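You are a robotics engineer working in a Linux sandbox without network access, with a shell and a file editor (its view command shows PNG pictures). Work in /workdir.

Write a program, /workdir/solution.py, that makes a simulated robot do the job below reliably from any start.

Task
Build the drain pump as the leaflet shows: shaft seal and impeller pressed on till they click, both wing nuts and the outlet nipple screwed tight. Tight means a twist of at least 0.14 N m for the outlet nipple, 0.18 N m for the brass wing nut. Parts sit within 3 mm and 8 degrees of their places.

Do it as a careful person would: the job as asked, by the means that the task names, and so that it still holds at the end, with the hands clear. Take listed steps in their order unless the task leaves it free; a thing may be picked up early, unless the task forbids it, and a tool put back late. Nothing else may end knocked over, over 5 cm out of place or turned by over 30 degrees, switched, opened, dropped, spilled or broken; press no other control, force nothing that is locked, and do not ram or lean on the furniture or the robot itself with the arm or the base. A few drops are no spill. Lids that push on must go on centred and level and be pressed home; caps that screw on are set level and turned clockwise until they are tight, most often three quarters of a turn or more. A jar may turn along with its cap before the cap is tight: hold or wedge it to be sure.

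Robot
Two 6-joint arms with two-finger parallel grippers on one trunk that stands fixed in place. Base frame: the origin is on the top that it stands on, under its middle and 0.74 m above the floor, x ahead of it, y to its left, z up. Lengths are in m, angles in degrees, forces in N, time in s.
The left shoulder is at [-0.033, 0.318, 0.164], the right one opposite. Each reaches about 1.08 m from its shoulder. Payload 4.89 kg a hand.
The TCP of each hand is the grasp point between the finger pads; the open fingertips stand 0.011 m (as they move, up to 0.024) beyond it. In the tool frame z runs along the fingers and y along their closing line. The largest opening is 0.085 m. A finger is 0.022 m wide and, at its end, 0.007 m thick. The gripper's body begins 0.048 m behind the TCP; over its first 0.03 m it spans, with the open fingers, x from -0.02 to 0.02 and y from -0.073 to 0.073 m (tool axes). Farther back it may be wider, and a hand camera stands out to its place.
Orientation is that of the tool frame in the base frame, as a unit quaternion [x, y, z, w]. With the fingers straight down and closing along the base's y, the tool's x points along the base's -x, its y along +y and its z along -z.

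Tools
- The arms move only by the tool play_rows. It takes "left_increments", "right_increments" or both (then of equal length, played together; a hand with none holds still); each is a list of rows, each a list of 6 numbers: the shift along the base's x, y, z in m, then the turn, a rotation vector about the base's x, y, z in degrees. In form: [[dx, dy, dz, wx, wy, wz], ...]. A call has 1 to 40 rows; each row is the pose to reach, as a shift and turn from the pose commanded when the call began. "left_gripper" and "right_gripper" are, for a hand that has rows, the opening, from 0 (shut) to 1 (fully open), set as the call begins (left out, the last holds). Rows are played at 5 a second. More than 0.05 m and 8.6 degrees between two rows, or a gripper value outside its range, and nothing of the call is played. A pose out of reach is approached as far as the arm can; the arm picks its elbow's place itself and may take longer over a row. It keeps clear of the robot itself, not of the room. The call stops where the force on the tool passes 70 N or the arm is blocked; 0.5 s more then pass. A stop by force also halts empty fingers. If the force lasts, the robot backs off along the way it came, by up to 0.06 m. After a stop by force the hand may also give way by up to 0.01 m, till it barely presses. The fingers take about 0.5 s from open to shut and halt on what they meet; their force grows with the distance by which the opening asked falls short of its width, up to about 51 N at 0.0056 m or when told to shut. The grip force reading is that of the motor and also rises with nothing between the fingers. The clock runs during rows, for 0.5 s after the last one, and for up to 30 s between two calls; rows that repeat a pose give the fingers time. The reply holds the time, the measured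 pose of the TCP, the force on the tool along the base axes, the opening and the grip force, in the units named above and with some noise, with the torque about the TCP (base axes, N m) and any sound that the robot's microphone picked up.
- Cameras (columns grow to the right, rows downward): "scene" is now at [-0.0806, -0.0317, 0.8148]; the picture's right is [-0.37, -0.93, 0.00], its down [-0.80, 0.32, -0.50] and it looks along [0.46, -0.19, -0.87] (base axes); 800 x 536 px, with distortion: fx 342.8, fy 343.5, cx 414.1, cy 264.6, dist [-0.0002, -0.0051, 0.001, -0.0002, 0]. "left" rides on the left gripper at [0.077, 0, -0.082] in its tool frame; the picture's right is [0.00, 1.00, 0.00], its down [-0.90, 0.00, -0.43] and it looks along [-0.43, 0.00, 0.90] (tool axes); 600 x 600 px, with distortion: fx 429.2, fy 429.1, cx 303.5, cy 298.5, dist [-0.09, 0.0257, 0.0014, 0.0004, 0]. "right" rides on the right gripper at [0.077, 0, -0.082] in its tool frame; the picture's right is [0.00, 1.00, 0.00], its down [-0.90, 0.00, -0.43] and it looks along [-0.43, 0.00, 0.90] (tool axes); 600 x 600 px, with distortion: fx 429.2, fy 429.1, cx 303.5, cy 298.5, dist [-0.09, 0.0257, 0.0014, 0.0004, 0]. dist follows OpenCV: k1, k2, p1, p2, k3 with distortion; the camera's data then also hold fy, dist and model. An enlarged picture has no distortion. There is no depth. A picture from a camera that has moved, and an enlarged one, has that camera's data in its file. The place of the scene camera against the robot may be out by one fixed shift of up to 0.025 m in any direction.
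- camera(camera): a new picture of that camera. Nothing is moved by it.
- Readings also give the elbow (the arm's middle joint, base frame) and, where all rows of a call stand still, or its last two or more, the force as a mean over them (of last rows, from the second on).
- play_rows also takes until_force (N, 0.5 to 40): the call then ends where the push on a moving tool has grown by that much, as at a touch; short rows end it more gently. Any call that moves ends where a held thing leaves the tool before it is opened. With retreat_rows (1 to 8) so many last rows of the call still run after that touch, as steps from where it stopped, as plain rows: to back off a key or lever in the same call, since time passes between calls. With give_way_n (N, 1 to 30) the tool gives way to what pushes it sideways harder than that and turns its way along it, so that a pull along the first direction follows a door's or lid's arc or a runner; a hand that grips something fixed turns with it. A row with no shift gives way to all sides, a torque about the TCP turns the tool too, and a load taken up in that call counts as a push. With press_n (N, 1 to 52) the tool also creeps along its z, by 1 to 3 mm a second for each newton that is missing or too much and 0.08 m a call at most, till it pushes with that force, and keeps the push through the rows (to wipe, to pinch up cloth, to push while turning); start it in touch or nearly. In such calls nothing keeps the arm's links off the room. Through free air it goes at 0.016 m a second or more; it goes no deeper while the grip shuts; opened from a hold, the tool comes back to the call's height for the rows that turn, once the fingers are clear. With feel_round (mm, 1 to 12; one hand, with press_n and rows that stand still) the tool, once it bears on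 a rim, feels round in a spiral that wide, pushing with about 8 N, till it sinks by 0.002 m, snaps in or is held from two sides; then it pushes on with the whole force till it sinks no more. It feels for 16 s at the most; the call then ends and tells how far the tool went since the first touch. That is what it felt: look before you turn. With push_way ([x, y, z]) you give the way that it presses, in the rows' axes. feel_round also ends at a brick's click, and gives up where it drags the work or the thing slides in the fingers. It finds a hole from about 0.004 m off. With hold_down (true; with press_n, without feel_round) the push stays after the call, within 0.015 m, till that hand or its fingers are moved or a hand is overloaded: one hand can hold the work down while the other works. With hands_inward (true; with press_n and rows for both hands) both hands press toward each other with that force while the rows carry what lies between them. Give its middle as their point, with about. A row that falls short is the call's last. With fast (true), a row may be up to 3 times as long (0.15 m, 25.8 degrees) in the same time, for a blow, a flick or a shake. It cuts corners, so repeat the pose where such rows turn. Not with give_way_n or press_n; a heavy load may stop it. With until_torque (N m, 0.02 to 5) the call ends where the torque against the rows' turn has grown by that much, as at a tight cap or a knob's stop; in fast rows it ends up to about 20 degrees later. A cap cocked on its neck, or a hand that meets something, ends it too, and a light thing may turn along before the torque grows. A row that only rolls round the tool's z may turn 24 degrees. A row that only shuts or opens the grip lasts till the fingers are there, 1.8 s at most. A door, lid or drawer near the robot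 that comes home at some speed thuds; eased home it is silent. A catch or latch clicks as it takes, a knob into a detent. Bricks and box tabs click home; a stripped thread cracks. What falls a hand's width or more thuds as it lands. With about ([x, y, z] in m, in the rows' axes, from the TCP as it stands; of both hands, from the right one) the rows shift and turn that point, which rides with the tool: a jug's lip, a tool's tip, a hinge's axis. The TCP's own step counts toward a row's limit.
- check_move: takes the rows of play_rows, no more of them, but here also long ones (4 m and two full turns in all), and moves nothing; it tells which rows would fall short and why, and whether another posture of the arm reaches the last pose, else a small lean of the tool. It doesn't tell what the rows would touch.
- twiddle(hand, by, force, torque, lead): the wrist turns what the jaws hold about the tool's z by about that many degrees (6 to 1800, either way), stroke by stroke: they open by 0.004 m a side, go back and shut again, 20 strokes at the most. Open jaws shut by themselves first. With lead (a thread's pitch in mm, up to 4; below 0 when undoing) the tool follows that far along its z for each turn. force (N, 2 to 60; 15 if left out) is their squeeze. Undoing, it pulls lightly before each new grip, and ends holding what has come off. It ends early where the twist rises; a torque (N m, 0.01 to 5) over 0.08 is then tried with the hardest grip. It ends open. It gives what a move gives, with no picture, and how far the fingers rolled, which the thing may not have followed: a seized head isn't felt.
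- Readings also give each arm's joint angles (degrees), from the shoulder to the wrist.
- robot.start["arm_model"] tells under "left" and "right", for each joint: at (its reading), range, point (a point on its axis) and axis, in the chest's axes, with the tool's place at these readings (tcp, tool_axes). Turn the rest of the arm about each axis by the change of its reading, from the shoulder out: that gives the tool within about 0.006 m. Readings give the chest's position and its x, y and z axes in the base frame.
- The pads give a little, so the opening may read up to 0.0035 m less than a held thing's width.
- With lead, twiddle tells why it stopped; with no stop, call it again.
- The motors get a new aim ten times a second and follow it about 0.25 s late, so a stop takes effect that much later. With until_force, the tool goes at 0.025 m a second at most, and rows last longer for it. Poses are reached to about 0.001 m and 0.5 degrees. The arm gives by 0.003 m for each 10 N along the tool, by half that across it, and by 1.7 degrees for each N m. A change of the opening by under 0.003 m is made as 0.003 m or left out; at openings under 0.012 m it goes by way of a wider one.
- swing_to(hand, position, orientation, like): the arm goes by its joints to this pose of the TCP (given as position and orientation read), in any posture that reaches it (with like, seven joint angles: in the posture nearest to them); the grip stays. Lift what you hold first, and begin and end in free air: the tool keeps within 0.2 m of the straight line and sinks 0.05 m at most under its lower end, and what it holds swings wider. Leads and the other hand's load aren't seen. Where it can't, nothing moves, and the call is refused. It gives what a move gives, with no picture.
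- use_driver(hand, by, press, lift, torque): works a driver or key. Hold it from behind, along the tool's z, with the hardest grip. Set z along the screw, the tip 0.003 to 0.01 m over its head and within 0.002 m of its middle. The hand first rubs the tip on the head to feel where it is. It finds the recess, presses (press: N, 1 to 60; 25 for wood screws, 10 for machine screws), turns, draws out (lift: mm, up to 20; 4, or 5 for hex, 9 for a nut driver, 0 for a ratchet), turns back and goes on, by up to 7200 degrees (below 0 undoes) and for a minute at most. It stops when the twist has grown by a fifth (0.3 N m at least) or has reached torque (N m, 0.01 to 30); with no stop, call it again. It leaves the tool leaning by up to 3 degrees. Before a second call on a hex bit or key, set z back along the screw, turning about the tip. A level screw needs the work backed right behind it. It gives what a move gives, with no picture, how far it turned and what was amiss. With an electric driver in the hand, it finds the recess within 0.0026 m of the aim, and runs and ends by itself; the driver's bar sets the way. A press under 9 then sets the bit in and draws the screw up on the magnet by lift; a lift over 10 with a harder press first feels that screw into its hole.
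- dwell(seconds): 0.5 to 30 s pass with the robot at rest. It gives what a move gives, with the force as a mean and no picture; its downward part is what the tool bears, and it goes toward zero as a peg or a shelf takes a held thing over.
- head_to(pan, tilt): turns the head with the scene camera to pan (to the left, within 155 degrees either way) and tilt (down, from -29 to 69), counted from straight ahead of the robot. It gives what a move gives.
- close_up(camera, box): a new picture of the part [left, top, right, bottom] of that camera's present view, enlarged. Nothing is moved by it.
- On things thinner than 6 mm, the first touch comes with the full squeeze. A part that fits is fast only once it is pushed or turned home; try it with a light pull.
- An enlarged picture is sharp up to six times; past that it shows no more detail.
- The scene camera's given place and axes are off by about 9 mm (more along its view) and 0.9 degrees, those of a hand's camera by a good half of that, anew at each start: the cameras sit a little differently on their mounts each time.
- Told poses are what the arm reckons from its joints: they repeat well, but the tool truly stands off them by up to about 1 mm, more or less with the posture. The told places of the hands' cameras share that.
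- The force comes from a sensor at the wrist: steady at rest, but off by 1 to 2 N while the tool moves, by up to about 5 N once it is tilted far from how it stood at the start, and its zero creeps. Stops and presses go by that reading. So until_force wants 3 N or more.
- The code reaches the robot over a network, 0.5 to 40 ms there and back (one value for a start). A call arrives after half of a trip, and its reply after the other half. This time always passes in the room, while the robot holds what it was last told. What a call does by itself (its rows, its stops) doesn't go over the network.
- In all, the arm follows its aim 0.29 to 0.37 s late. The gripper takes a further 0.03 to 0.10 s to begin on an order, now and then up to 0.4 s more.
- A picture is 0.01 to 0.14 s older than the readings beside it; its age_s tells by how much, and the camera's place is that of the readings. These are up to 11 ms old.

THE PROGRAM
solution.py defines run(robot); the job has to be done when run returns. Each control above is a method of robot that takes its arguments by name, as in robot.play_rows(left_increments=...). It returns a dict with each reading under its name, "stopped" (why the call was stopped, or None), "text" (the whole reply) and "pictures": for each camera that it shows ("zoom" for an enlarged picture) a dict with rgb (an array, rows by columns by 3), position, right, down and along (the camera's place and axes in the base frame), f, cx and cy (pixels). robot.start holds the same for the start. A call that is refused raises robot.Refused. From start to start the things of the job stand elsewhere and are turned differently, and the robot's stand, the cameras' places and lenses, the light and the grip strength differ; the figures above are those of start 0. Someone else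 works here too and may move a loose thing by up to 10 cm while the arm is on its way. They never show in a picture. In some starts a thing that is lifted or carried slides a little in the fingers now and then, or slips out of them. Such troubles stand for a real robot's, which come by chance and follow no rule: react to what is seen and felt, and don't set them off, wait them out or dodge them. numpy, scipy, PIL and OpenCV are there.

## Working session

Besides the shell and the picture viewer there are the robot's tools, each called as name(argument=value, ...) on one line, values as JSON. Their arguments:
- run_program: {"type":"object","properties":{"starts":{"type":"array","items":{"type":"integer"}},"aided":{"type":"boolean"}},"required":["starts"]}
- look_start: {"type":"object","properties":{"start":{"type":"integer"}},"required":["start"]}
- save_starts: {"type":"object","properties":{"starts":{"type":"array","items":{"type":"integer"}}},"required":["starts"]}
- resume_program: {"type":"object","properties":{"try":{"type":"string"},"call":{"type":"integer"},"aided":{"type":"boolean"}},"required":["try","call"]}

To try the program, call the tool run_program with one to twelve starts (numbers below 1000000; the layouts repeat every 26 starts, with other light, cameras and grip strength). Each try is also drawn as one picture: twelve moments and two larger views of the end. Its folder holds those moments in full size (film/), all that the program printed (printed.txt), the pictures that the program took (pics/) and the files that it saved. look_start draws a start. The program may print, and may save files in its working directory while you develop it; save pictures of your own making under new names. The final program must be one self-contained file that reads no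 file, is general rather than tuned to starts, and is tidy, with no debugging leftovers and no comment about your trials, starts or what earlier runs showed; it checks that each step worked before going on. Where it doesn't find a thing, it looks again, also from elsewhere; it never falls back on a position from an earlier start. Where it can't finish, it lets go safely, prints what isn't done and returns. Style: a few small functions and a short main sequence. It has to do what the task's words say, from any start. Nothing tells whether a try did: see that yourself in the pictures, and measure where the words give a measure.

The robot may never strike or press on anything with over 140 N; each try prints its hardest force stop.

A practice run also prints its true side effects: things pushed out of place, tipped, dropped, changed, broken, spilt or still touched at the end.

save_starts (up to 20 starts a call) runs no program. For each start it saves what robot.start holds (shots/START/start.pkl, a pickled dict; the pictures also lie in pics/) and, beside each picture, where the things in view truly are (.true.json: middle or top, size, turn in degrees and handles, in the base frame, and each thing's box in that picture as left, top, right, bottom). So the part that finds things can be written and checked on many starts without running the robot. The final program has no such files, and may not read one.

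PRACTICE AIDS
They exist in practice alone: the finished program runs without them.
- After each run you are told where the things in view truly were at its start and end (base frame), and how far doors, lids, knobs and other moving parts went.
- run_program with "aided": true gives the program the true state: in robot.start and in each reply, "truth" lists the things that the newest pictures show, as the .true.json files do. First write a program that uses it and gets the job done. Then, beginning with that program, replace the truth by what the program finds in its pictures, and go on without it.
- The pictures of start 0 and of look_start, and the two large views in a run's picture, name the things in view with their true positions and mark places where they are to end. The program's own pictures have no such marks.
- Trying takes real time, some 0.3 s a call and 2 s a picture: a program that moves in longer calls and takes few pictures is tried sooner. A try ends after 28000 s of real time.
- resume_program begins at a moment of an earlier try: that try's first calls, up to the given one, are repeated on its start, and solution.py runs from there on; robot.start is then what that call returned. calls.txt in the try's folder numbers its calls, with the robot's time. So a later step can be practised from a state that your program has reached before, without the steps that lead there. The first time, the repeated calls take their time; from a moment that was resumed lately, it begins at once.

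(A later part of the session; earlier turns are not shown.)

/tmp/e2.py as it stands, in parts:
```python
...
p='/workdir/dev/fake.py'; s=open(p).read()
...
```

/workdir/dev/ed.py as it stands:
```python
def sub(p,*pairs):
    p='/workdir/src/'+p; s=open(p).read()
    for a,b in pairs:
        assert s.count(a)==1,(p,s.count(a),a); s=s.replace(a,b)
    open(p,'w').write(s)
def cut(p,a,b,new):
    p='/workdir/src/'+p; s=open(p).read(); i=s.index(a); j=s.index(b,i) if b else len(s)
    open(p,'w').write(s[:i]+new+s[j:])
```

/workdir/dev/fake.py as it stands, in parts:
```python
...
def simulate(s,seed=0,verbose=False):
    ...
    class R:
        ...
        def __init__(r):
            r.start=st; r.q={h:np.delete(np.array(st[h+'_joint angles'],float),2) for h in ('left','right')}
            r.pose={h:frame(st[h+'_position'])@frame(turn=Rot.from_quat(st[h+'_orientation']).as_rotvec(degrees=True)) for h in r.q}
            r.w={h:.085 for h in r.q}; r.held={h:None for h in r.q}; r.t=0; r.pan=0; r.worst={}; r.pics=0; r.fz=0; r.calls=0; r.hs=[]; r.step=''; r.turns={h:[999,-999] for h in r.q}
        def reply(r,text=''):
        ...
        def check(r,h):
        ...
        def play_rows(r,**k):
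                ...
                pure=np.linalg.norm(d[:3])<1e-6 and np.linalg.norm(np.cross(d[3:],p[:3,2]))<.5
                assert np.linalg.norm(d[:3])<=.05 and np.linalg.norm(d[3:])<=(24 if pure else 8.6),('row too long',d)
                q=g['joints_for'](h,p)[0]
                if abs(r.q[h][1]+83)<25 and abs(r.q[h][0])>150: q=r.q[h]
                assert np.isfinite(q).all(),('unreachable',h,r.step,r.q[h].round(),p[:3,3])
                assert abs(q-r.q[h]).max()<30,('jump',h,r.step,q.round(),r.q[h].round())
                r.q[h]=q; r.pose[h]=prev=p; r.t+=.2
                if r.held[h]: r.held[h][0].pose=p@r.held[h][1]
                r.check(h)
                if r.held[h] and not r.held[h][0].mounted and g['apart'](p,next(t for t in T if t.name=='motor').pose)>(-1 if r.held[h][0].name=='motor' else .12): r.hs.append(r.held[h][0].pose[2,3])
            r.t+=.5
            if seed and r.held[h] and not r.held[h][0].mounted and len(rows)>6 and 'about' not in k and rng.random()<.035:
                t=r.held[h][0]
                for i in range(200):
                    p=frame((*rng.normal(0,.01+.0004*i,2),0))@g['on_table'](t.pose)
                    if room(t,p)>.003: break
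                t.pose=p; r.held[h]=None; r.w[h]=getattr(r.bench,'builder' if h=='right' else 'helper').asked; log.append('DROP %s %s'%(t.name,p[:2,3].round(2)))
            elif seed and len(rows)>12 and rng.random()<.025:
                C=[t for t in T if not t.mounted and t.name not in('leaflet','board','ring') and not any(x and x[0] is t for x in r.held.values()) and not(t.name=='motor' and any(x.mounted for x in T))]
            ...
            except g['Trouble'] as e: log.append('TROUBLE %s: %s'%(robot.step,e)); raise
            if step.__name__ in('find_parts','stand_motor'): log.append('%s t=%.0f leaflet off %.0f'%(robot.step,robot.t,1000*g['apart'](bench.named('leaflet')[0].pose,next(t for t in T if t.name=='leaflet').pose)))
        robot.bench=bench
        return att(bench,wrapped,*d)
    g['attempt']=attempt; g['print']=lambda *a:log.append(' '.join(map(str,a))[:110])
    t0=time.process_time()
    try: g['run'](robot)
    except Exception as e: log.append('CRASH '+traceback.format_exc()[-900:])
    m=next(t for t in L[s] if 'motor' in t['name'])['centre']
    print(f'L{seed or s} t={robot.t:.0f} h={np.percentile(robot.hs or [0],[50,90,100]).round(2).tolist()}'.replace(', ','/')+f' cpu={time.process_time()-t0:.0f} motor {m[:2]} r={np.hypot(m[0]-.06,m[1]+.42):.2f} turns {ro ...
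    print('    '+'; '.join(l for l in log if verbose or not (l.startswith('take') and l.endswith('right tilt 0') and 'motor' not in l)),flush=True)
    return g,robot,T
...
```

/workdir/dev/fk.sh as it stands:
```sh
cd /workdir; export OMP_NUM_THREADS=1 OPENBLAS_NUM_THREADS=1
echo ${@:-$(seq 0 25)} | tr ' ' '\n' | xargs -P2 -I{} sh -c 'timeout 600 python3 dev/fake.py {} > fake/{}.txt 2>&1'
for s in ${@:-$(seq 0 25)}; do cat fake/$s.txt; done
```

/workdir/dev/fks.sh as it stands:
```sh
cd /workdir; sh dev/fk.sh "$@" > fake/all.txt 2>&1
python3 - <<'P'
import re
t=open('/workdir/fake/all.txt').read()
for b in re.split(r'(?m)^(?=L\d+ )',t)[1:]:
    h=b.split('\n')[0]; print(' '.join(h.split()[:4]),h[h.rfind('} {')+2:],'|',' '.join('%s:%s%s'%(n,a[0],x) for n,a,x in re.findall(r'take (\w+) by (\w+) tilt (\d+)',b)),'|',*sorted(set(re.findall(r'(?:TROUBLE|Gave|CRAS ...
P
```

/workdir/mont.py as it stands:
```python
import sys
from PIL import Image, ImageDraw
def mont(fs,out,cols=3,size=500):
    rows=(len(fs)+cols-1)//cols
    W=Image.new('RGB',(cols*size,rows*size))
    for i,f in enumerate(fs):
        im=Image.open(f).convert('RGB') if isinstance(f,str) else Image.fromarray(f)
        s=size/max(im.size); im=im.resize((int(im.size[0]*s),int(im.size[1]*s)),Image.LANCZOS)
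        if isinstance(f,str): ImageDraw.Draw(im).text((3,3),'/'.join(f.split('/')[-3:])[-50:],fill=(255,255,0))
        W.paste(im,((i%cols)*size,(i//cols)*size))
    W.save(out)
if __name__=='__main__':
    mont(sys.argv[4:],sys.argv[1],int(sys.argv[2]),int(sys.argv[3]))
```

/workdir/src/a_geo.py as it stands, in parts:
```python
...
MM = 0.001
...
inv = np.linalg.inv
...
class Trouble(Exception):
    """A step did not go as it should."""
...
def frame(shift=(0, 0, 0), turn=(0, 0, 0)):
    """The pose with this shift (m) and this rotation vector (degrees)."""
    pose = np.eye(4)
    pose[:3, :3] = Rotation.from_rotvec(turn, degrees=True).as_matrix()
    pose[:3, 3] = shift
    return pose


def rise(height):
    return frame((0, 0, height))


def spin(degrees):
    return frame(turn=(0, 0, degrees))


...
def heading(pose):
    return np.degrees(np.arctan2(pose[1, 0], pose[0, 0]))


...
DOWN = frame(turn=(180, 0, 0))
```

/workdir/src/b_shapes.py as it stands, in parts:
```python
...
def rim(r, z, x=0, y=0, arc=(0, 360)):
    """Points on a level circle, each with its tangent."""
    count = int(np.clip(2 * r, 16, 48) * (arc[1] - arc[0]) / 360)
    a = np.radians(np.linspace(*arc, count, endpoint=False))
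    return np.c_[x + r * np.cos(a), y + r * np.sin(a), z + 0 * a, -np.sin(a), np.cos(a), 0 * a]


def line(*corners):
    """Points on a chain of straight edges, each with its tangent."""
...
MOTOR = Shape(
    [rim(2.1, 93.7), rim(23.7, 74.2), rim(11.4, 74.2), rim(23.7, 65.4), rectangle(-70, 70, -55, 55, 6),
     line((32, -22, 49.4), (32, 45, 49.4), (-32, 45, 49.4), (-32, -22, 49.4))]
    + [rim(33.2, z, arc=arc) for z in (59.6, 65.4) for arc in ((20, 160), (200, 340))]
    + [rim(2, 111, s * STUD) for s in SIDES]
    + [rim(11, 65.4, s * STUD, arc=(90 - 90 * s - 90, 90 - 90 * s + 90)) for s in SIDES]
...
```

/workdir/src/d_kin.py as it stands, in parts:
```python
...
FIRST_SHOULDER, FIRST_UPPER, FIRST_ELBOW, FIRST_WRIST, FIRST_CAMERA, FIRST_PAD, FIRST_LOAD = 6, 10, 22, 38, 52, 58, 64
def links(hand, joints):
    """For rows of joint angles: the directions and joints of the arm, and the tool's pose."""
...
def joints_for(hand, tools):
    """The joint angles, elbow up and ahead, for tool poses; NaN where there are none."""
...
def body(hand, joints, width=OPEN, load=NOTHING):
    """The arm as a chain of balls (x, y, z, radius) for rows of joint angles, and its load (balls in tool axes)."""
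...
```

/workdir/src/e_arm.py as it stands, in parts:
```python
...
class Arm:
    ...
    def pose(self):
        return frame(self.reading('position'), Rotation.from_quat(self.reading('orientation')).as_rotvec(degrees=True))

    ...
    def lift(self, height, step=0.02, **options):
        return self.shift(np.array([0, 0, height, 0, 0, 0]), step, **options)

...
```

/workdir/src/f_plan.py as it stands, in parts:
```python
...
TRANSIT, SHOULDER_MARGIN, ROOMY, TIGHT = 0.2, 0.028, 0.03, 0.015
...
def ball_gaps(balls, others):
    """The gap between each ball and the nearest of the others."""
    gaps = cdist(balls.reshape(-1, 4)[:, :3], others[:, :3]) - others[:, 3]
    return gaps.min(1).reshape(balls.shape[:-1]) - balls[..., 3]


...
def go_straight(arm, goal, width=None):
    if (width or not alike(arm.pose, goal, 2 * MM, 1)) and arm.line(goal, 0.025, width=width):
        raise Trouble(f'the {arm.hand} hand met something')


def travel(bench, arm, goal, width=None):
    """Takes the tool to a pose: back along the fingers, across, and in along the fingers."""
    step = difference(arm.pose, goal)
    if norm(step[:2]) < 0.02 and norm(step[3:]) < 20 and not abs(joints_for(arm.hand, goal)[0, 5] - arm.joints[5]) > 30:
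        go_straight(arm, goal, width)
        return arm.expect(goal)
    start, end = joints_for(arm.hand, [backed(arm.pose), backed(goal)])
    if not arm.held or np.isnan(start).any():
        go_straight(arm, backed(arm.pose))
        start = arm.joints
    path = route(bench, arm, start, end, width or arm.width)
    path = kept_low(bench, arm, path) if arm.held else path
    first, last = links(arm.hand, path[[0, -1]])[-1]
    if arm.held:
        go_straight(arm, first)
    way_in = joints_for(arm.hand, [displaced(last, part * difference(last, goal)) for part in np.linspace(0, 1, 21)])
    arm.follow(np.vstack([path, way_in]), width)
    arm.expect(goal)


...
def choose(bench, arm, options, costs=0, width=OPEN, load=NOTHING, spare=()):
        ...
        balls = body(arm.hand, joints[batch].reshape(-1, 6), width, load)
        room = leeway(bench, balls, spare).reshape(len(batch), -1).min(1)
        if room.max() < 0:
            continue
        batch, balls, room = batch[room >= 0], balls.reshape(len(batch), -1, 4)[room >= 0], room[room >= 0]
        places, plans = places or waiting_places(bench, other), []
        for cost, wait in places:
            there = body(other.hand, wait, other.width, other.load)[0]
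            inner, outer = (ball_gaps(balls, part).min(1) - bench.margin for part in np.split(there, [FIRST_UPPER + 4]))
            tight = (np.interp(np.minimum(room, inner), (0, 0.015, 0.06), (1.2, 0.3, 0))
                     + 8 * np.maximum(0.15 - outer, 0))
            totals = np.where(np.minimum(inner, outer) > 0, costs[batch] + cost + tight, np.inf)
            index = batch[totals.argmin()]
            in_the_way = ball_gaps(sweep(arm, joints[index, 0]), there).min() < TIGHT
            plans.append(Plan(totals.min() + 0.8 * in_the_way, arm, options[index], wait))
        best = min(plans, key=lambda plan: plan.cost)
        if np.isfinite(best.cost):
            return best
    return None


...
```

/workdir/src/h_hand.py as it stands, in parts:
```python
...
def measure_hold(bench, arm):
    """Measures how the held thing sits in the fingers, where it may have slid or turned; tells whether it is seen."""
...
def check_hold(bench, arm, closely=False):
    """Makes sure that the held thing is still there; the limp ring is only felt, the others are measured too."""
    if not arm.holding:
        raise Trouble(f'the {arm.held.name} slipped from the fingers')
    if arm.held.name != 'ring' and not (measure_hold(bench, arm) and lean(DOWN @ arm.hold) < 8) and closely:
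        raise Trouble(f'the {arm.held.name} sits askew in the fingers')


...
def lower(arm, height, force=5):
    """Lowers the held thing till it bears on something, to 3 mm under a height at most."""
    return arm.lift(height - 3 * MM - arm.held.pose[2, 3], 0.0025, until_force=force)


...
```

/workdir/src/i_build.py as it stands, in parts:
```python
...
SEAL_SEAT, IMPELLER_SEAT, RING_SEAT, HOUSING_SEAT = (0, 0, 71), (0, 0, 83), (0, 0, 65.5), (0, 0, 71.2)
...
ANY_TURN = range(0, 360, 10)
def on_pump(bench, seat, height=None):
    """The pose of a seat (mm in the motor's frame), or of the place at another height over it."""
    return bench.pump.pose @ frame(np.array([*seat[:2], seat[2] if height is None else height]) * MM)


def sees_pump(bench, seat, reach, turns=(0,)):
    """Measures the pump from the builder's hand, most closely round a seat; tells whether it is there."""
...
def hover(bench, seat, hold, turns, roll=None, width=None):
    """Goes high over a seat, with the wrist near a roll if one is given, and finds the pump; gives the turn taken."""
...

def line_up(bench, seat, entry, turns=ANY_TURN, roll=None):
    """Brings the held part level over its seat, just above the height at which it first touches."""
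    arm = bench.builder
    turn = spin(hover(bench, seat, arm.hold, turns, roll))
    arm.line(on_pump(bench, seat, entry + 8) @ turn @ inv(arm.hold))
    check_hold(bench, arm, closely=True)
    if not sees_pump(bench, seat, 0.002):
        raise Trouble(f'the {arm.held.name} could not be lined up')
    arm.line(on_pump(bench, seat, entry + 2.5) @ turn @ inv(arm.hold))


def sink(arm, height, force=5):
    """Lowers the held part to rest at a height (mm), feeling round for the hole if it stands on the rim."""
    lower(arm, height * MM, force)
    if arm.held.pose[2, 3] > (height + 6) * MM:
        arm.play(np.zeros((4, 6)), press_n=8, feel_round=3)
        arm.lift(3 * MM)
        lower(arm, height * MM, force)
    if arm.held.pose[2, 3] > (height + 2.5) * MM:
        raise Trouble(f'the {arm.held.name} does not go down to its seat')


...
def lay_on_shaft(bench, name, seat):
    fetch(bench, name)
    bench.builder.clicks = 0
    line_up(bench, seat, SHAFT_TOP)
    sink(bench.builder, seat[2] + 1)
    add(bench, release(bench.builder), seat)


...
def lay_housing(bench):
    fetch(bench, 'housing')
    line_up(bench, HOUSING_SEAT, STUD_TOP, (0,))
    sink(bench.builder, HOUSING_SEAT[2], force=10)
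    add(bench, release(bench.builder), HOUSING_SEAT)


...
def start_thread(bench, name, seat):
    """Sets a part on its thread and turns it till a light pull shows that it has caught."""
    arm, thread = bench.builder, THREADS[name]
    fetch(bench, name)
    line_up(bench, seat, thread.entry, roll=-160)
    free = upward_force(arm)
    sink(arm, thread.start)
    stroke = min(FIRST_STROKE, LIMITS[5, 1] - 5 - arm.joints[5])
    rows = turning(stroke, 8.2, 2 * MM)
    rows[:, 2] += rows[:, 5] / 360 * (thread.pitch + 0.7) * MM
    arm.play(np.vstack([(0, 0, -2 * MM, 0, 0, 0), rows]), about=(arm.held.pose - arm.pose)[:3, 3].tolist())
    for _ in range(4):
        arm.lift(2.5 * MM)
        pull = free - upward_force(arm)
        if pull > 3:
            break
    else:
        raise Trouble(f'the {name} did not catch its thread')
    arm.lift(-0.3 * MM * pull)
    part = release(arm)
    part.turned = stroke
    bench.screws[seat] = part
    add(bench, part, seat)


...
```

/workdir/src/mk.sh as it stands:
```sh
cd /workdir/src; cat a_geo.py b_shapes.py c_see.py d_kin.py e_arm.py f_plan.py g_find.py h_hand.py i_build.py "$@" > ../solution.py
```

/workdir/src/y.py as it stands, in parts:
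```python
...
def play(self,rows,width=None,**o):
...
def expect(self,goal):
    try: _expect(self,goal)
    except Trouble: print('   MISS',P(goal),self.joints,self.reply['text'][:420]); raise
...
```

```bash
cd /workdir && cat > /tmp/t.py <<'E'
import sys; sys.path.insert(0,'/workdir/dev')
from h108 import *
for turn in (-75,-90):
  Lb=body('left',np.array([turn,-24.2,97.8,73.5,89.8,0]))[0]
  T=links('right',np.array([59.7,34.7,92.6,114.6,46.3,72.2]))[-1][0]
  for d in (-.054,-.02,0,.02,.05,.1,.16):
    B=body('right',joints_for('right',T@rise(-d)),.0144)[0]; G_=cdist(B[:,:3],Lb[:,:3])-B[:,3:]-Lb[:,3]
    print(turn,d,G_.min().round(4),np.unravel_index(G_.argmin(),G_.shape))
E
python /tmp/t.py; cat src/g_find.py
```

```text
-75 -0.054 0.0405 (np.int64(49), np.int64(12))
-75 -0.02 0.0316 (np.int64(55), np.int64(8))
-75 0 0.0255 (np.int64(55), np.int64(8))
-75 0.02 0.0221 (np.int64(55), np.int64(9))
-75 0.05 0.0193 (np.int64(55), np.int64(9))
-75 0.1 0.0201 (np.int64(53), np.int64(14))
-75 0.16 0.0315 (np.int64(53), np.int64(15))
-90 -0.054 0.0547 (np.int64(55), np.int64(2))
-90 -0.02 0.0557 (np.int64(55), np.int64(7))
-90 0 0.0545 (np.int64(55), np.int64(7))
-90 0.02 0.0555 (np.int64(55), np.int64(8))
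-90 0.05 0.0591 (np.int64(55), np.int64(8))
-90 0.1 0.0503 (np.int64(53), np.int64(15))
-90 0.16 0.0475 (np.int64(53), np.int64(16))


# ---------------------------------------------------------------- finding the things

def enter(bench, found):
    """Notes a thing that was seen, unless it is known better already."""
    known = bench.named(found.name)
    near = min(known, key=lambda thing: apart(thing.pose, found.pose), default=None)
    if near and apart(near.pose, found.pose) < 0.025 + 1.5 * abs(near.doubt - found.doubt):
        better = (found.doubt, -found.score) < (near.doubt, -near.score)
    elif len(known) < bench.loose[found.name]:
        return bench.things.append(found)
    else:
        near = min(known, key=lambda thing: thing.score, default=None)
        better = near and found.score > near.score and found.doubt <= near.doubt
    if better:
        near.pose, near.doubt, near.score = found.pose, found.doubt, found.score


def mistaken(bench, thing):
    """Whether a sighting is one that has proved wrong before."""
    return any(other.name == thing.name and apart(other.pose, thing.pose) < 0.015
               and abs(lean(other.pose) - lean(thing.pose)) < 20 for other in bench.mistaken)


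def plausible(bench, view, thing):
    """Whether a thing could stand at its place: where the work is, and inside no other thing."""
    sure = [Thing(other.kind, other.pose) for other in bench.things if other.doubt <= HAND_DOUBT and other.score > 0.6
            and other.name != thing.name and thing.name not in ('board', 'motor')]
    spot = np.r_[thing.pose[:2, 3], 0, 0]
    inside = thing.name not in ('ring', 'ball') and any(thing_gaps(other, spot) <= 0 for other in view.screens + sure)
    return bench.worth_searching(spot[:3]) and not inside and not mistaken(bench, thing)


def notice(bench, view, doubt):
    """Notes all the things that a wide view shows."""
    eye = view.camera[:3, 3]
    shown = view.shows(GROUND) & (norm(GROUND - eye, axis=1) < 1.45 * eye[2]) & bench.worth_searching(GROUND)
    bench.glances += shown * (1 if doubt < HEAD_DOUBT else 0.2)
    if shown.sum() < 10:
        return
    area = np.array([GROUND[shown].min(0) - 0.03, GROUND[shown].max(0) + 0.03])[:, :2]
    for kind in KINDS.values():
        if kind.name == 'motor' and bench.pump:
            kind = bench.pump.kind
        if not (kind.circles and bench.loose[kind.name]):
            continue
        for thing in sightings(view, kind, area, lambda thing: plausible(bench, view, thing)):
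            if plausible(bench, view, thing):
                view.screens.append(thing.at(thing.pose))
                thing.doubt = doubt if norm(thing.pose[:3, 3] - eye) < 1.4 * eye[2] else max(doubt, HEAD_DOUBT / 2)
                enter(bench, thing)


def head_view(bench, box):
    balls = np.vstack([MAST, bench.builder.balls, bench.helper.balls])
    return View(bench.robot.close_up(camera='scene', box=box)['pictures']['zoom'], np.zeros(6), balls)


def look_with_head(bench):
    """Turns the head till it sees the leaflet, and searches the table in front of that."""
    for tilt, pan in itertools.product((69, 55), (-20, 150, 60, -110)):
        bench.robot.head_to(pan=pan, tilt=tilt)
        leaflet = leaflet_in(head_view(bench, [0, 0, 800, 536]))
        if leaflet:
            break
    else:
        raise Trouble('found no leaflet')
    leaflet.doubt = HEAD_DOUBT
    bench.hint = carry(leaflet.pose, np.array([0, -0.3, 0]))
    enter(bench, leaflet)
    for x, y in itertools.product((110, 360), (70, 276)):
        view = head_view(bench, [x, y, x + 330, y + 260])
        view.screens = [Thing(leaflet.kind, leaflet.pose)]
        notice(bench, view, HEAD_DOUBT)


def resting_places(bench, view, kind):
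    """Where a wide view shows lumps that are none of the known things; first those that are low and near the hint."""
    eye, half, places = view.camera[:3, 3], min(kind.shape.height / 2, kind.shape.radius), []
    large = bench.named('motor') + bench.named('board')
    known = [thing for thing in bench.things if thing not in large] + list(bench.screws.values())
    for ray in lumps(view, kind):
        points = eye + np.outer((np.linspace(0.14, half - MM, 70) - eye[2]) / ray[2], ray)
        place = points[np.argmax(points[:, 2] - half <= surface(large, points))]
        vacant = all(thing_gaps(thing, np.r_[place, 0]) > 0 for thing in known)
        if vacant and bench.worth_searching(place) and view.shows(place[None])[0]:
            places.append(place)
    return sorted(places, key=lambda place: norm(place - bench.hint) + 3 * place[2])


def look_closer(bench, arm, kind):
    """Searches enlarged pictures for a part that may have fallen over, or onto something."""
    wide, kind = bench.look(arm), kind._replace(tint=PURE_BRASS) if kind.name == 'nut' else kind
    wide.screens = bench.named('motor') + bench.named('leaflet')
    for place in resting_places(bench, wide, kind)[:6]:
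        view = bench.look(arm, place, kind.shape.radius + 0.02)
        thing, view.screens = tumbled(view, kind, place), bench.things
        screwed = any(apart(part.pose, thing.pose) < 0.01 for part in bench.screws.values())
        found = thing.score > 0.5 and tinted(view, thing) and locate([view], thing, 0.002)
        if found and not screwed and not mistaken(bench, thing):
            thing.doubt = HAND_DOUBT
            return enter(bench, thing)


def look_with_hand(bench, arm):
    """Searches what a hand's camera shows."""
    view = bench.look(arm)
    for known in bench.named('leaflet'):
        leaflet = known.doubt > HAND_DOUBT and len(view.outline(known)[0]) > 60 and leaflet_in(view, known)
        if leaflet:
            known.pose, known.doubt = leaflet.pose, HAND_DOUBT
        view.screens.append(Thing(known.kind, known.pose))
    notice(bench, view, HAND_DOUBT)
    for name in sorted(bench.lost - {'motor'}):
        if len(bench.named(name)) < bench.loose[name]:
            look_closer(bench, arm, KINDS[name])


def viewpoint(bench, arm, thing, distance, avoid=()):
    """A plan to point a hand's camera at a thing, from another side than the poses in avoid."""
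    yaws = [yaw for yaw in range(0, 360, 15)
            if all(norm(difference(pose, spin(yaw) @ DOWN)[3:]) > 65 for pose in avoid)]
    tilts, aim = (0, 15, -15, 30, -28), frame(-CAMERA - SIGHT * distance)
    poses = [frame(thing.middle) @ spin(yaw) @ DOWN @ frame(turn=(0, -tilt, 0)) @ aim for yaw in yaws for tilt in tilts]
    options, costs = [[backed(pose), pose] for pose in poses], np.tile(np.abs(tilts), len(yaws)) / 30
    sight = np.pad(CAMERA + np.arange(0.05, distance - 0.06, 0.02)[:, None] * SIGHT, ((0, 0), (0, 1)))
    width = arm.width if arm.held else OPEN
    return yaws and choose(bench, arm, options, costs, width, np.vstack([sight, arm.load]), [thing])


def go(bench, plan, pose, width=None):
    make_way(bench, plan)
    travel(bench, plan.arm, pose, None if plan.arm.held else width)


def look_from(bench, thing, distances):
    """Points the hand camera that gets there best at a thing's supposed place; gives its arm, or None."""
    for distance in distances:
        plans = list(filter(None, (viewpoint(bench, arm, thing, distance) for arm in (bench.builder, bench.helper))))
        if plans:
            plan = min(plans, key=lambda plan: plan.cost + (plan.arm is bench.helper))
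            with contextlib.suppress(Trouble):
                go(bench, plan, plan.poses[-1], OPEN)
            return plan.arm
    return None


def visit(bench, thing):
    arm = look_from(bench, thing, (0.42, 0.33, 0.5))
    if arm:
        look_with_hand(bench, arm)


def survey(bench, names, looks=30):
    """Looks about, first near the bench's hint, till the parts named are found and have been seen from a hand."""
    for _ in range(looks):
        vague = [thing for thing in bench.things if thing.doubt > HAND_DOUBT]
        vague.sort(key=lambda thing: thing.name not in ('motor', 'leaflet'))
        if vague and bench.named('motor'):
            visit(bench, vague[0])
            if vague[0].doubt > HAND_DOUBT and vague[0].name == 'leaflet':
                vague[0].doubt = HAND_DOUBT
            elif vague[0].doubt > HAND_DOUBT:
                bench.things.remove(vague[0])
        elif any(len(bench.named(name)) < bench.loose[name] for name in names):
            open_ground = bench.worth_searching(GROUND) & (cdist(GROUND[:, :2], FEET).min(1) > 0.09)
            spot = GROUND[np.where(open_ground, bench.glances + norm(GROUND - bench.hint, axis=1), np.inf).argmin()]
            visit(bench, Thing(KINDS['ball'], frame(spot)))
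            bench.glances += 0.5 * (norm(GROUND - spot, axis=1) < 0.07)
        else:
            return


def lose(bench, thing):
    """Forgets where a thing was; the next search begins there."""
    if thing in bench.things:
        bench.things.remove(thing)
    bench.lost.add(thing.name)
    bench.glances[:], bench.hint = 0, thing.pose[:3, 3] * (1, 1, 0)
```

```bash
cd /workdir && sed -n 179,190p runs/067_start114/log.txt | cut -c1-120 | grep "joint\|position"; sed -n 192,200p runs/067_start114/log.txt | cut -c1-160; cat > /tmp/t.py <<'E'
import sys; sys.path.insert(0,'/workdir/dev')
from h108 import *
for turn in (0,-15,-30,-45):
  Lb=body('left',np.array([turn,-24.2,97.8,73.5,89.8,0]))[0]; o=[]
  for z in (.12,.0912,.06):
    B=body('right',joints_for('right',frame((.1995,.27,z))@spin(-29)@DOWN),.046)[0]; G_=cdist(B[:,:3],Lb[:,:3])-B[:,3:]-Lb[:,3]
    o.append((z,float(G_.min().round(4)),*map(int,np.unravel_index(G_.argmin(),G_.shape))))
  print(turn,o)
E
python /tmp/t.py; grep -h "did not get where\|held up" runs/05[0569]_start*/printed.txt -c | tr '\n' ' '; grep -l "did not get where\|held up" runs/05[0569]_start*/printed.txt
```

```text
left_position: [0.3614, 0.2857, 0.4198]
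left_joint angles: [-0.1, -24.3, 0.0, 98.0, 73.7, 89.9, 0.0]
right_position: [0.2001, 0.2702, 0.0845]
Setback: the right hand did not get where it should.
  r:free_hand #240 t=397 (199.2 270.0 200.2 | 0.7 lean 0.3) w=46.1 g=0 F=[ 0.5 -0.2 -0.2] T=[ 0.01  0.07 -0.04]  
  l:free_hand #241 t=398 (361.4 285.7 419.8 | -179.9 lean 0.2) w=46.3 g=0 F=[-0.7 -0.1 -0.2] T=[ 0.   -0.09 -0.02]  
   track housing True (199.7 270.3 0.0 | -74.1 lean 0.0) share 0.90 o054_housing
   track housing True (199.7 270.1 0.0 | -74.1 lean 0.0) share 0.90 o055_housing
  r:reach_rou #247 t=406 (200.1 270.0 63.7 | 30.9 lean 0.5) w=46.1 g=0 F=[ 0.2 -0.1  0.4] T=[ 0.01  0.03 -0.01]  
  r:reach_rou #248 t=407 (200.1 270.0 60.5 | 30.9 lean 0.5) w=46.1 g=0 F=[-0.1 -0.4  0.6] T=[ 0.08  0.   -0.01]  
  r:take    #250 t=410 (200.1 269.9 85.7 | 30.9 lean 0.6) w=28.8 g=42 F=[ 0.3 -0.5 -1.1] T=[ 0.08  0.03 -0.03]  
   holds housing True (199.8 269.4 25.2 | -74.6 lean 0.0) share 0.86 o056_held hold (-0.4 0.4 60.5 | 105.4 lean 0.6)
0 [(0.12, 0.0427, 55, 9), (0.0912, 0.0387, 51, 9), (0.06, 0.0357, 51, 9)]
-15 [(0.12, 0.0082, 55, 9), (0.0912, -0.0011, 51, 9), (0.06, -0.0053, 51, 9)]
-30 [(0.12, -0.0192, 51, 9), (0.0912, -0.0355, 51, 9), (0.06, -0.0421, 51, 9)]
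-45 [(0.12, -0.031, 56, 9), (0.0912, -0.0484, 51, 9), (0.06, -0.0567, 51, 9)]
0 0 0 0 0 1 0 1 0 0 0 0 0 0 0 0 0 0 0 0 0 0 0 0 0 0 0 0 0 0 0 0 0 0 0 0 0 0 0 2 0 0 0 1 1 0 0 0 runs/050_start80/printed.txt
runs/050_start82/printed.txt
runs/059_start114/printed.txt
runs/059_start118/printed.txt
runs/059_start119/printed.txt
```

```bash
cd /workdir && python - <<'E'
import sys; sys.path.insert(0,'dev')
from ed import *
sub('f_plan.py',("""            inner, outer = (ball_gaps(balls, part).min(1) - bench.margin for part in np.split(there, [FIRST_UPPER + 4]))
            tight = (np.interp(np.minimum(room, inner), (0, 0.015, 0.06), (1.2, 0.3, 0))
                     + 8 * np.maximum(0.15 - outer, 0))
            totals = np.where(np.minimum(inner, outer) > 0, costs[batch] + cost + tight, np.inf)
""","""            inner, outer = (ball_gaps(balls, part).min(1) for part in np.split(there, [FIRST_UPPER + 4]))
            tight = (np.interp([room, inner - ROOMY], (-0.015, 0, 0.015, 0.06), (2.7, 1.2, 0.3, 0)).sum(0)
                     + 8 * np.maximum(0.18 - outer, 0))
            totals = np.where(np.minimum(inner, outer) > bench.margin, costs[batch] + cost + tight, np.inf)
"""),
("""        raise Trouble(f'the {arm.hand} hand met something')
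""","""        raise Trouble(f'the {arm.hand} hand met something')
    arm.expect(goal)
"""),
("""        go_straight(arm, goal, width)
        return arm.expect(goal)
""","""        return go_straight(arm, goal, width)
"""))
sub('i_build.py',("""def line_up(bench, seat, entry, turns=ANY_TURN, roll=None):
    \"\"\"Brings the held part level over its seat, just above the height at which it first touches.\"\"\"
    arm = bench.builder
    turn = spin(hover(bench, seat, arm.hold, turns, roll))
    arm.line(on_pump(bench, seat, entry + 8) @ turn @ inv(arm.hold))
    check_hold(bench, arm, closely=True)
    if not sees_pump(bench, seat, 0.002):
        raise Trouble(f'the {arm.held.name} could not be lined up')
    arm.line(on_pump(bench, seat, entry + 2.5) @ turn @ inv(arm.hold))
""","""def bring_over(arm, place, turn):
    \"\"\"Brings the held part to a place, at a turn to it or, with None, turned as it is.\"\"\"
    goal = place @ spin(heading(inv(place) @ arm.held.pose) if turn is None else turn) @ inv(arm.hold)
    go_straight(arm, goal)


def line_up(bench, seat, entry, turns=None, roll=None):
    \"\"\"Brings the held part level over its seat, just above the height at which it first touches.\"\"\"
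    arm = bench.builder
    turn = hover(bench, seat, arm.hold, turns or ANY_TURN, roll)
    bring_over(arm, on_pump(bench, seat, entry + 8), turns and turn)
    check_hold(bench, arm, closely=True)
    if not sees_pump(bench, seat, 0.002):
        raise Trouble(f'the {arm.held.name} could not be lined up')
    bring_over(arm, on_pump(bench, seat, entry + 2.5), turns and turn)
"""),
("""def sink(arm, height, force=5):
    \"\"\"Lowers the held part to rest at a height (mm), feeling round for the hole if it stands on the rim.\"\"\"
    lower(arm, height * MM, force)
    if arm.held.pose[2, 3] > (height + 6) * MM:
        arm.play(np.zeros((4, 6)), press_n=8, feel_round=3)
        arm.lift(3 * MM)
        lower(arm, height * MM, force)
    if arm.held.pose[2, 3] > (height + 2.5) * MM:
""","""def stands_over(bench, height):
    \"\"\"Whether the held part stands over a height (mm), also after a look at whether it has slid in the fingers.\"\"\"
    arm = bench.builder
    if arm.held.pose[2, 3] > height * MM:
        measure_hold(bench, arm)
    return arm.held.pose[2, 3] > height * MM


def sink(bench, height, force=5):
    \"\"\"Lowers the held part to rest at a height (mm), feeling round for the hole if it stands on the rim.\"\"\"
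    arm = bench.builder
    lower(arm, height * MM, force)
    if stands_over(bench, height + 6):
        arm.play(np.zeros((4, 6)), press_n=8, feel_round=3)
        arm.lift(3 * MM)
        lower(arm, height * MM, force)
    if stands_over(bench, height + 2.5):
"""),("sink(bench.builder, seat[2] + 1)","sink(bench, seat[2] + 1)"),("sink(bench.builder, HOUSING_SEAT[2]","sink(bench, HOUSING_SEAT[2]"),("sink(arm, thread.start)","sink(bench, thread.start)"))
E
grep -h -B4 "TROUBLE the seal does not go" runs/036_start5[57]/log.txt runs/036_start62/log.txt runs/055_start90/log.txt | cut -c1-190; cat runs/059_start112/printed.txt
```

```text
  r:lower   #94 t=168 (141.7 181.7 120.8 | 36.4 lean 0.3) w=18.7 g=13 F=[ 0.9 -0.2  0.1] T=[0.05 0.12 0.02] stopped in row 5 (right hand): the force on the tool changed by as much as was ask
  r:sink    #95 t=171 (141.4 181.5 114.8 | 36.4 lean 0.3) w=18.5 g=10 F=[1.2 0.4 0.5] T=[0.01 0.15 0.01] stopped in row 4 (right hand): it sank and bears again, or is held from two sides; th
  r:sink    #96 t=172 (141.3 181.5 117.8 | 36.4 lean 0.3) w=18.5 g=11 F=[ 0.9 -0.2 -1.7] T=[0.02 0.11 0.  ]  
  r:lower   #97 t=174 (141.2 181.6 114.7 | 36.4 lean 0.3) w=18.5 g=10 F=[ 1.4 -0.4  0.4] T=[0.05 0.21 0.01] stopped in row 4 (right hand): the force on the tool changed by as much as was ask
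TROUBLE the seal does not go down to its seat ['lay_on_shaft', 'sink']
--
  r:lower   #67 t=106 (229.1 120.9 119.4 | 153.1 lean 0.4) w=18.4 g=8 F=[0.1 0.5 0.6] T=[-0.09  0.02  0.  ] stopped in row 5 (right hand): the force on the tool changed by as much as was ask
  r:sink    #68 t=109 (229.8 120.3 106.5 | 153.1 lean 0.4) w=18.4 g=12 F=[ 0.9 -0.1  1.1] T=[0.04 0.08 0.  ] stopped in row 4 (right hand): it sank and bears again, or is held from two sides
  r:sink    #69 t=110 (229.9 120.4 109.3 | 153.1 lean 0.4) w=18.4 g=12 F=[ 0.3 -0.1  0. ] T=[ 0.02  0.06 -0.02]  
  r:lower   #70 t=112 (229.9 120.0 106.6 | 153.1 lean 0.4) w=18.4 g=13 F=[ 0.  -0.4  0.3] T=[ 0.05  0.02 -0.01] stopped in row 4 (right hand): the force on the tool changed by as much as was
TROUBLE the seal does not go down to its seat ['lay_on_shaft', 'sink']
--
  r:lower   #55 t=90 (195.9 80.9 119.4 | 71.4 lean 0.5) w=19.6 g=13 F=[-0.1 -0.1  0.2] T=[ 0.04 -0.01  0.04] stopped in row 4 (right hand): the force on the tool changed by as much as was as
  r:sink    #56 t=93 (196.5 80.2 108.4 | 71.3 lean 0.3) w=20.0 g=14 F=[0.3 0.7 0.1] T=[ 0.05 -0.08  0.04] stopped in row 4 (right hand): it sank and bears again, or is held from two sides; t
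  r:sink    #57 t=94 (196.6 80.1 111.9 | 71.3 lean 0.3) w=20.0 g=13 F=[-0.1  0.   0. ] T=[ 0.02 -0.03  0.03]  
  r:lower   #58 t=95 (196.6 79.9 108.4 | 71.3 lean 0.3) w=20.0 g=13 F=[0.2 0.1 0.2] T=[ 0.03 -0.02  0.03] stopped in row 4 (right hand): the force on the tool changed by as much as was asked
TROUBLE the seal does not go down to its seat ['lay_on_shaft', 'sink']
--
  r:lower   #85 t=159 (351.5 -271.7 120.2 | -49.7 lean 0.3) w=18.5 g=13 F=[ 0.   0.2 -0.2] T=[-0.04  0.    0.01] stopped in row 5 (right hand): the force on the tool changed by as much as wa
  r:sink    #86 t=162 (350.6 -271.6 112.5 | -49.2 lean 0.2) w=18.5 g=14 F=[0.6 0.5 0.7] T=[-0.06  0.01  0.02] stopped in row 4 (right hand): it sank and bears again, or is held from two side
  r:sink    #87 t=163 (350.6 -271.6 115.6 | -49.2 lean 0.3) w=18.5 g=14 F=[-0.1 -0.4 -0.1] T=[ 0.   -0.03  0.  ]  
  r:lower   #88 t=164 (350.9 -271.7 112.4 | -49.2 lean 0.2) w=18.5 g=14 F=[0.  0.2 0.3] T=[-0.04  0.01  0.02] stopped in row 4 (right hand): the force on the tool changed by as much as was a
TROUBLE the seal does not go down to its seat ['lay_on_shaft', 'sink']
Setback: the seal was not under the hand.
Setback: the seal was not where it had been seen.
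Setback: the impeller does not go down to its seat.
Setback: the housing slipped from the fingers.
Setback: the nipple was not where it had been seen.
The pump is built.
```

```bash
cd /workdir && python - <<'E'
import sys; sys.path.insert(0,'dev')
from ed import *
sub('f_plan.py',("""        raise Trouble(f'the {arm.hand} hand met something')
    arm.expect(goal)
""","""        raise Trouble(f'the {arm.hand} hand met something')
"""),("""        return go_straight(arm, goal, width)
""","""        go_straight(arm, goal, width)
        return arm.expect(goal)
"""),
("""    if not arm.held or np.isnan(start).any():
""","""    if np.isnan(end).any():
        arm.missed.append(goal)
        raise Trouble(f'the {arm.hand} arm has no way in')
    if not arm.held or np.isnan(start).any():
"""),
("""        go_straight(arm, first)
""","""        go_straight(arm, first)
        arm.expect(first)
"""),
("np.vstack([path, way_in])","np.vstack([path, way_in[np.isfinite(way_in[:, 0])]])"))
sub('i_build.py',("""    go_straight(arm, goal)


def line_up(bench, seat, entry, turns=None, roll=None):""","""    go_straight(arm, goal)
    arm.expect(goal)


def line_up(bench, seat, entry, turns=ANY_TURN, roll=None):"""),
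("""    turn = hover(bench, seat, arm.hold, turns or ANY_TURN, roll)
    bring_over(arm, on_pump(bench, seat, entry + 8), turns and turn)""","""    turn = hover(bench, seat, arm.hold, turns, roll)
    turn = None if turns is ANY_TURN else turn
    bring_over(arm, on_pump(bench, seat, entry + 8), turn)"""),("entry + 2.5), turns and turn)","entry + 2.5), turn)"))
s=open('dev/fake.py').read()
s=s.replace("                r.check(h)\n","                r.check(h)\n                if r.held[h] and r.held[h][0].name=='motor': r.mh.append(r.held[h][0].pose[:3,3].round(3))\n").replace("r.hs=[];","r.hs=[]; r.mh=[];")
s=s.replace("    m=next(t for t in L[s] if 'motor'","    if robot.mh: log.append('MOTOR rows %d high %d max %.2f'%(len(robot.mh),sum(p[2]>.06 for p in robot.mh),max(p[2] for p in robot.mh)))\n    m=next(t for t in L[s] if 'motor'")
open('dev/fake.py','w').write(s)
s=open('dev/fks.sh').read().replace("TROUBLE|Gave|CRASH","TROUBLE|Gave|CRASH|MOTOR"); open('dev/fks.sh','w').write(s)
E
time sh dev/fks.sh | cut -c1-260
```

```text
L0 t=573 h=[0.03/0.11/0.19] cpu=23 {} | seal:r12 impeller:r35 | 
L1 t=558 h=[0.04/0.05/0.1] cpu=22 {} | impeller:r24 nipple:r12 | 
L2 t=726 h=[0.02/0.04/0.13] cpu=36 {'left-arm': (0.015, 'stand_motor', 99)} | seal:r24 impeller:r24 nut:r12 ball:r35 nipple:r35 | 
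L3 t=650 h=[0.04/0.14/0.22] cpu=35 {} | motor:r0 seal:r12 impeller:r12 | MOTOR rows 72 high 31 max 0.23 
L4 t=651 h=[0.02/0.06/0.16] cpu=19 {} | impeller:r12 ring:r12 housing:r12 nut:r24 nipple:l12 | 
L5 t=630 h=[0.04/0.11/0.16] cpu=21 {} | motor:r0 seal:r12 impeller:r24 ring:r12 | MOTOR rows 63 high 24 max 0.14 
L6 t=518 h=[0.03/0.09/0.15] cpu=11 {} | impeller:r12 | 
L7 t=503 h=[0.04/0.1/0.16] cpu=9 {} |  | 
L8 t=767 h=[0.07/0.14/0.18] cpu=24 {} | motor:l0 seal:r35 | MOTOR rows 50 high 28 max 0.14 
L9 t=522 h=[0.03/0.08/0.14] cpu=11 {} | ball:r12 | 
L10 t=720 h=[0.03/0.07/0.13] cpu=20 {} | ring:r24 housing:l12 nut:r35 nut:r45 ball:r12 nipple:r12 | 
L11 t=707 h=[0.03/0.05/0.13] cpu=22 {} | motor:l0 seal:r35 impeller:r12 ring:l0 nut:r35 ball:r35 | MOTOR rows 30 high 0 max 0.03 
L12 t=591 h=[0.04/0.05/0.11] cpu=13 {} | motor:l0 ball:r24 | MOTOR rows 28 high 0 max 0.03 
L13 t=651 h=[0.03/0.06/0.13] cpu=16 {} | nut:l0 ball:l12 nipple:r35 | 
L14 t=563 h=[0.03/0.04/0.1] cpu=12 {} | impeller:r12 ball:r24 | 
L15 t=636 h=[0.04/0.04/0.08] cpu=17 {} | seal:r35 impeller:l0 nut:r12 nipple:r24 | 
L16 t=598 h=[0.03/0.07/0.19] cpu=16 {} | seal:r12 impeller:l12 nut:r12 | 
L17 t=637 h=[0.04/0.16/0.29] cpu=20 {} | motor:l0 impeller:r24 | MOTOR rows 65 high 30 max 0.28 
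L18 t=608 h=[0.04/0.13/0.21] cpu=22 {} | motor:r12 impeller:r12 | MOTOR rows 51 high 14 max 0.13 
L19 t=671 h=[0.03/0.13/0.22] cpu=26 {} | motor:l0 impeller:r24 nut:r12 ball:r24 | MOTOR rows 46 high 0 max 0.03 
L20 t=562 h=[0.03/0.06/0.18] cpu=17 {} | impeller:r12 nut:r24 | 
L21 t=658 h=[0.03/0.11/0.18] cpu=32 {} | motor:l0 seal:r12 impeller:r24 | MOTOR rows 53 high 16 max 0.16 
L22 t=574 h=[0.04/0.08/0.17] cpu=20 {} | seal:r12 impeller:r24 | 
L23 t=562 h=[0.03/0.06/0.13] cpu=17 {} | seal:r12 impeller:r35 | 
L24 t=539 h=[0.03/0.05/0.11] cpu=18 {} | seal:r24 nut:r12 | 
L25 t=631 h=[0.04/0.09/0.17] cpu=22 {} | motor:l12 seal:r12 impeller:r35 ball:r12 | MOTOR rows 29 high 3 max 0.07 
real	4m37.640s
user	8m42.152s
sys	0m14.208s
```

```bash
cd /workdir && cat > dev/mp.py <<'E'
"""top view of the motor's carry in the fake"""
import sys; sys.path.insert(0,'/workdir/dev')
import fake,cv2,numpy as np,mont,io,contextlib,time
from multiprocessing import Pool
_lib=fake.lib
def lib(*a):
    g=_lib(*a); g['STEPS']=g['STEPS'][:3]; return g
fake.lib=lib
def one(s):
    o=io.StringIO()
    with contextlib.redirect_stdout(o): g,r,T=fake.simulate(s%26,s if s>25 else 0)
    t=o.getvalue(); print(t.split()[0],t.split()[3],t[t.rfind('} {')+2:].split('\n')[0],[x.strip()[:70] for x in t.split(';') if any(k in x for k in('MOTOR','TROUBLE','CRASH','Gave'))],t[-600:] if 'CRASH' in t else '')
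    im=np.full((800,800,3),255,np.uint8); px=lambda p:(int(400-p[1]*500),int(560-p[0]*500))
    for f,rad in zip(g['FEET'],(.05,.075,.075)): cv2.circle(im,px(f),int(rad*500),(0,0,0),2)
    for t in T:
        for b in t.balls: cv2.circle(im,px(b),2,(int(b[2]*900),100,100),-1)
        cv2.putText(im,t.name[:4],px(t.pose[:3,3]),0,.6,(0,0,0),1)
    for p in r.mh: cv2.circle(im,px(p),4,(255,0,0) if p[2]>.06 else (0,0,255),-1)
    cv2.putText(im,str(s),(10,40),0,1.2,(0,0,0),2); return im
if __name__=='__main__':
    with Pool(2) as p: mont.mont(p.map(one,list(map(int,sys.argv[1:])),1),'/tmp/m.png',3,600)
E
OMP_NUM_THREADS=1 OPENBLAS_NUM_THREADS=1 python dev/mp.py 3 5 8 17 18 21
```

```text
L3 cpu=18 {} ['MOTOR rows 72 high 31 max 0.23'] 
L18 cpu=7 {} ['MOTOR rows 51 high 14 max 0.13'] 
L5 cpu=6 {} ['MOTOR rows 63 high 24 max 0.14'] 
L8 cpu=9 {} ['MOTOR rows 50 high 28 max 0.14'] 
L17 cpu=10 {} ['MOTOR rows 65 high 30 max 0.28'] 
L21 cpu=9 {} ['MOTOR rows 53 high 16 max 0.16'] 
```

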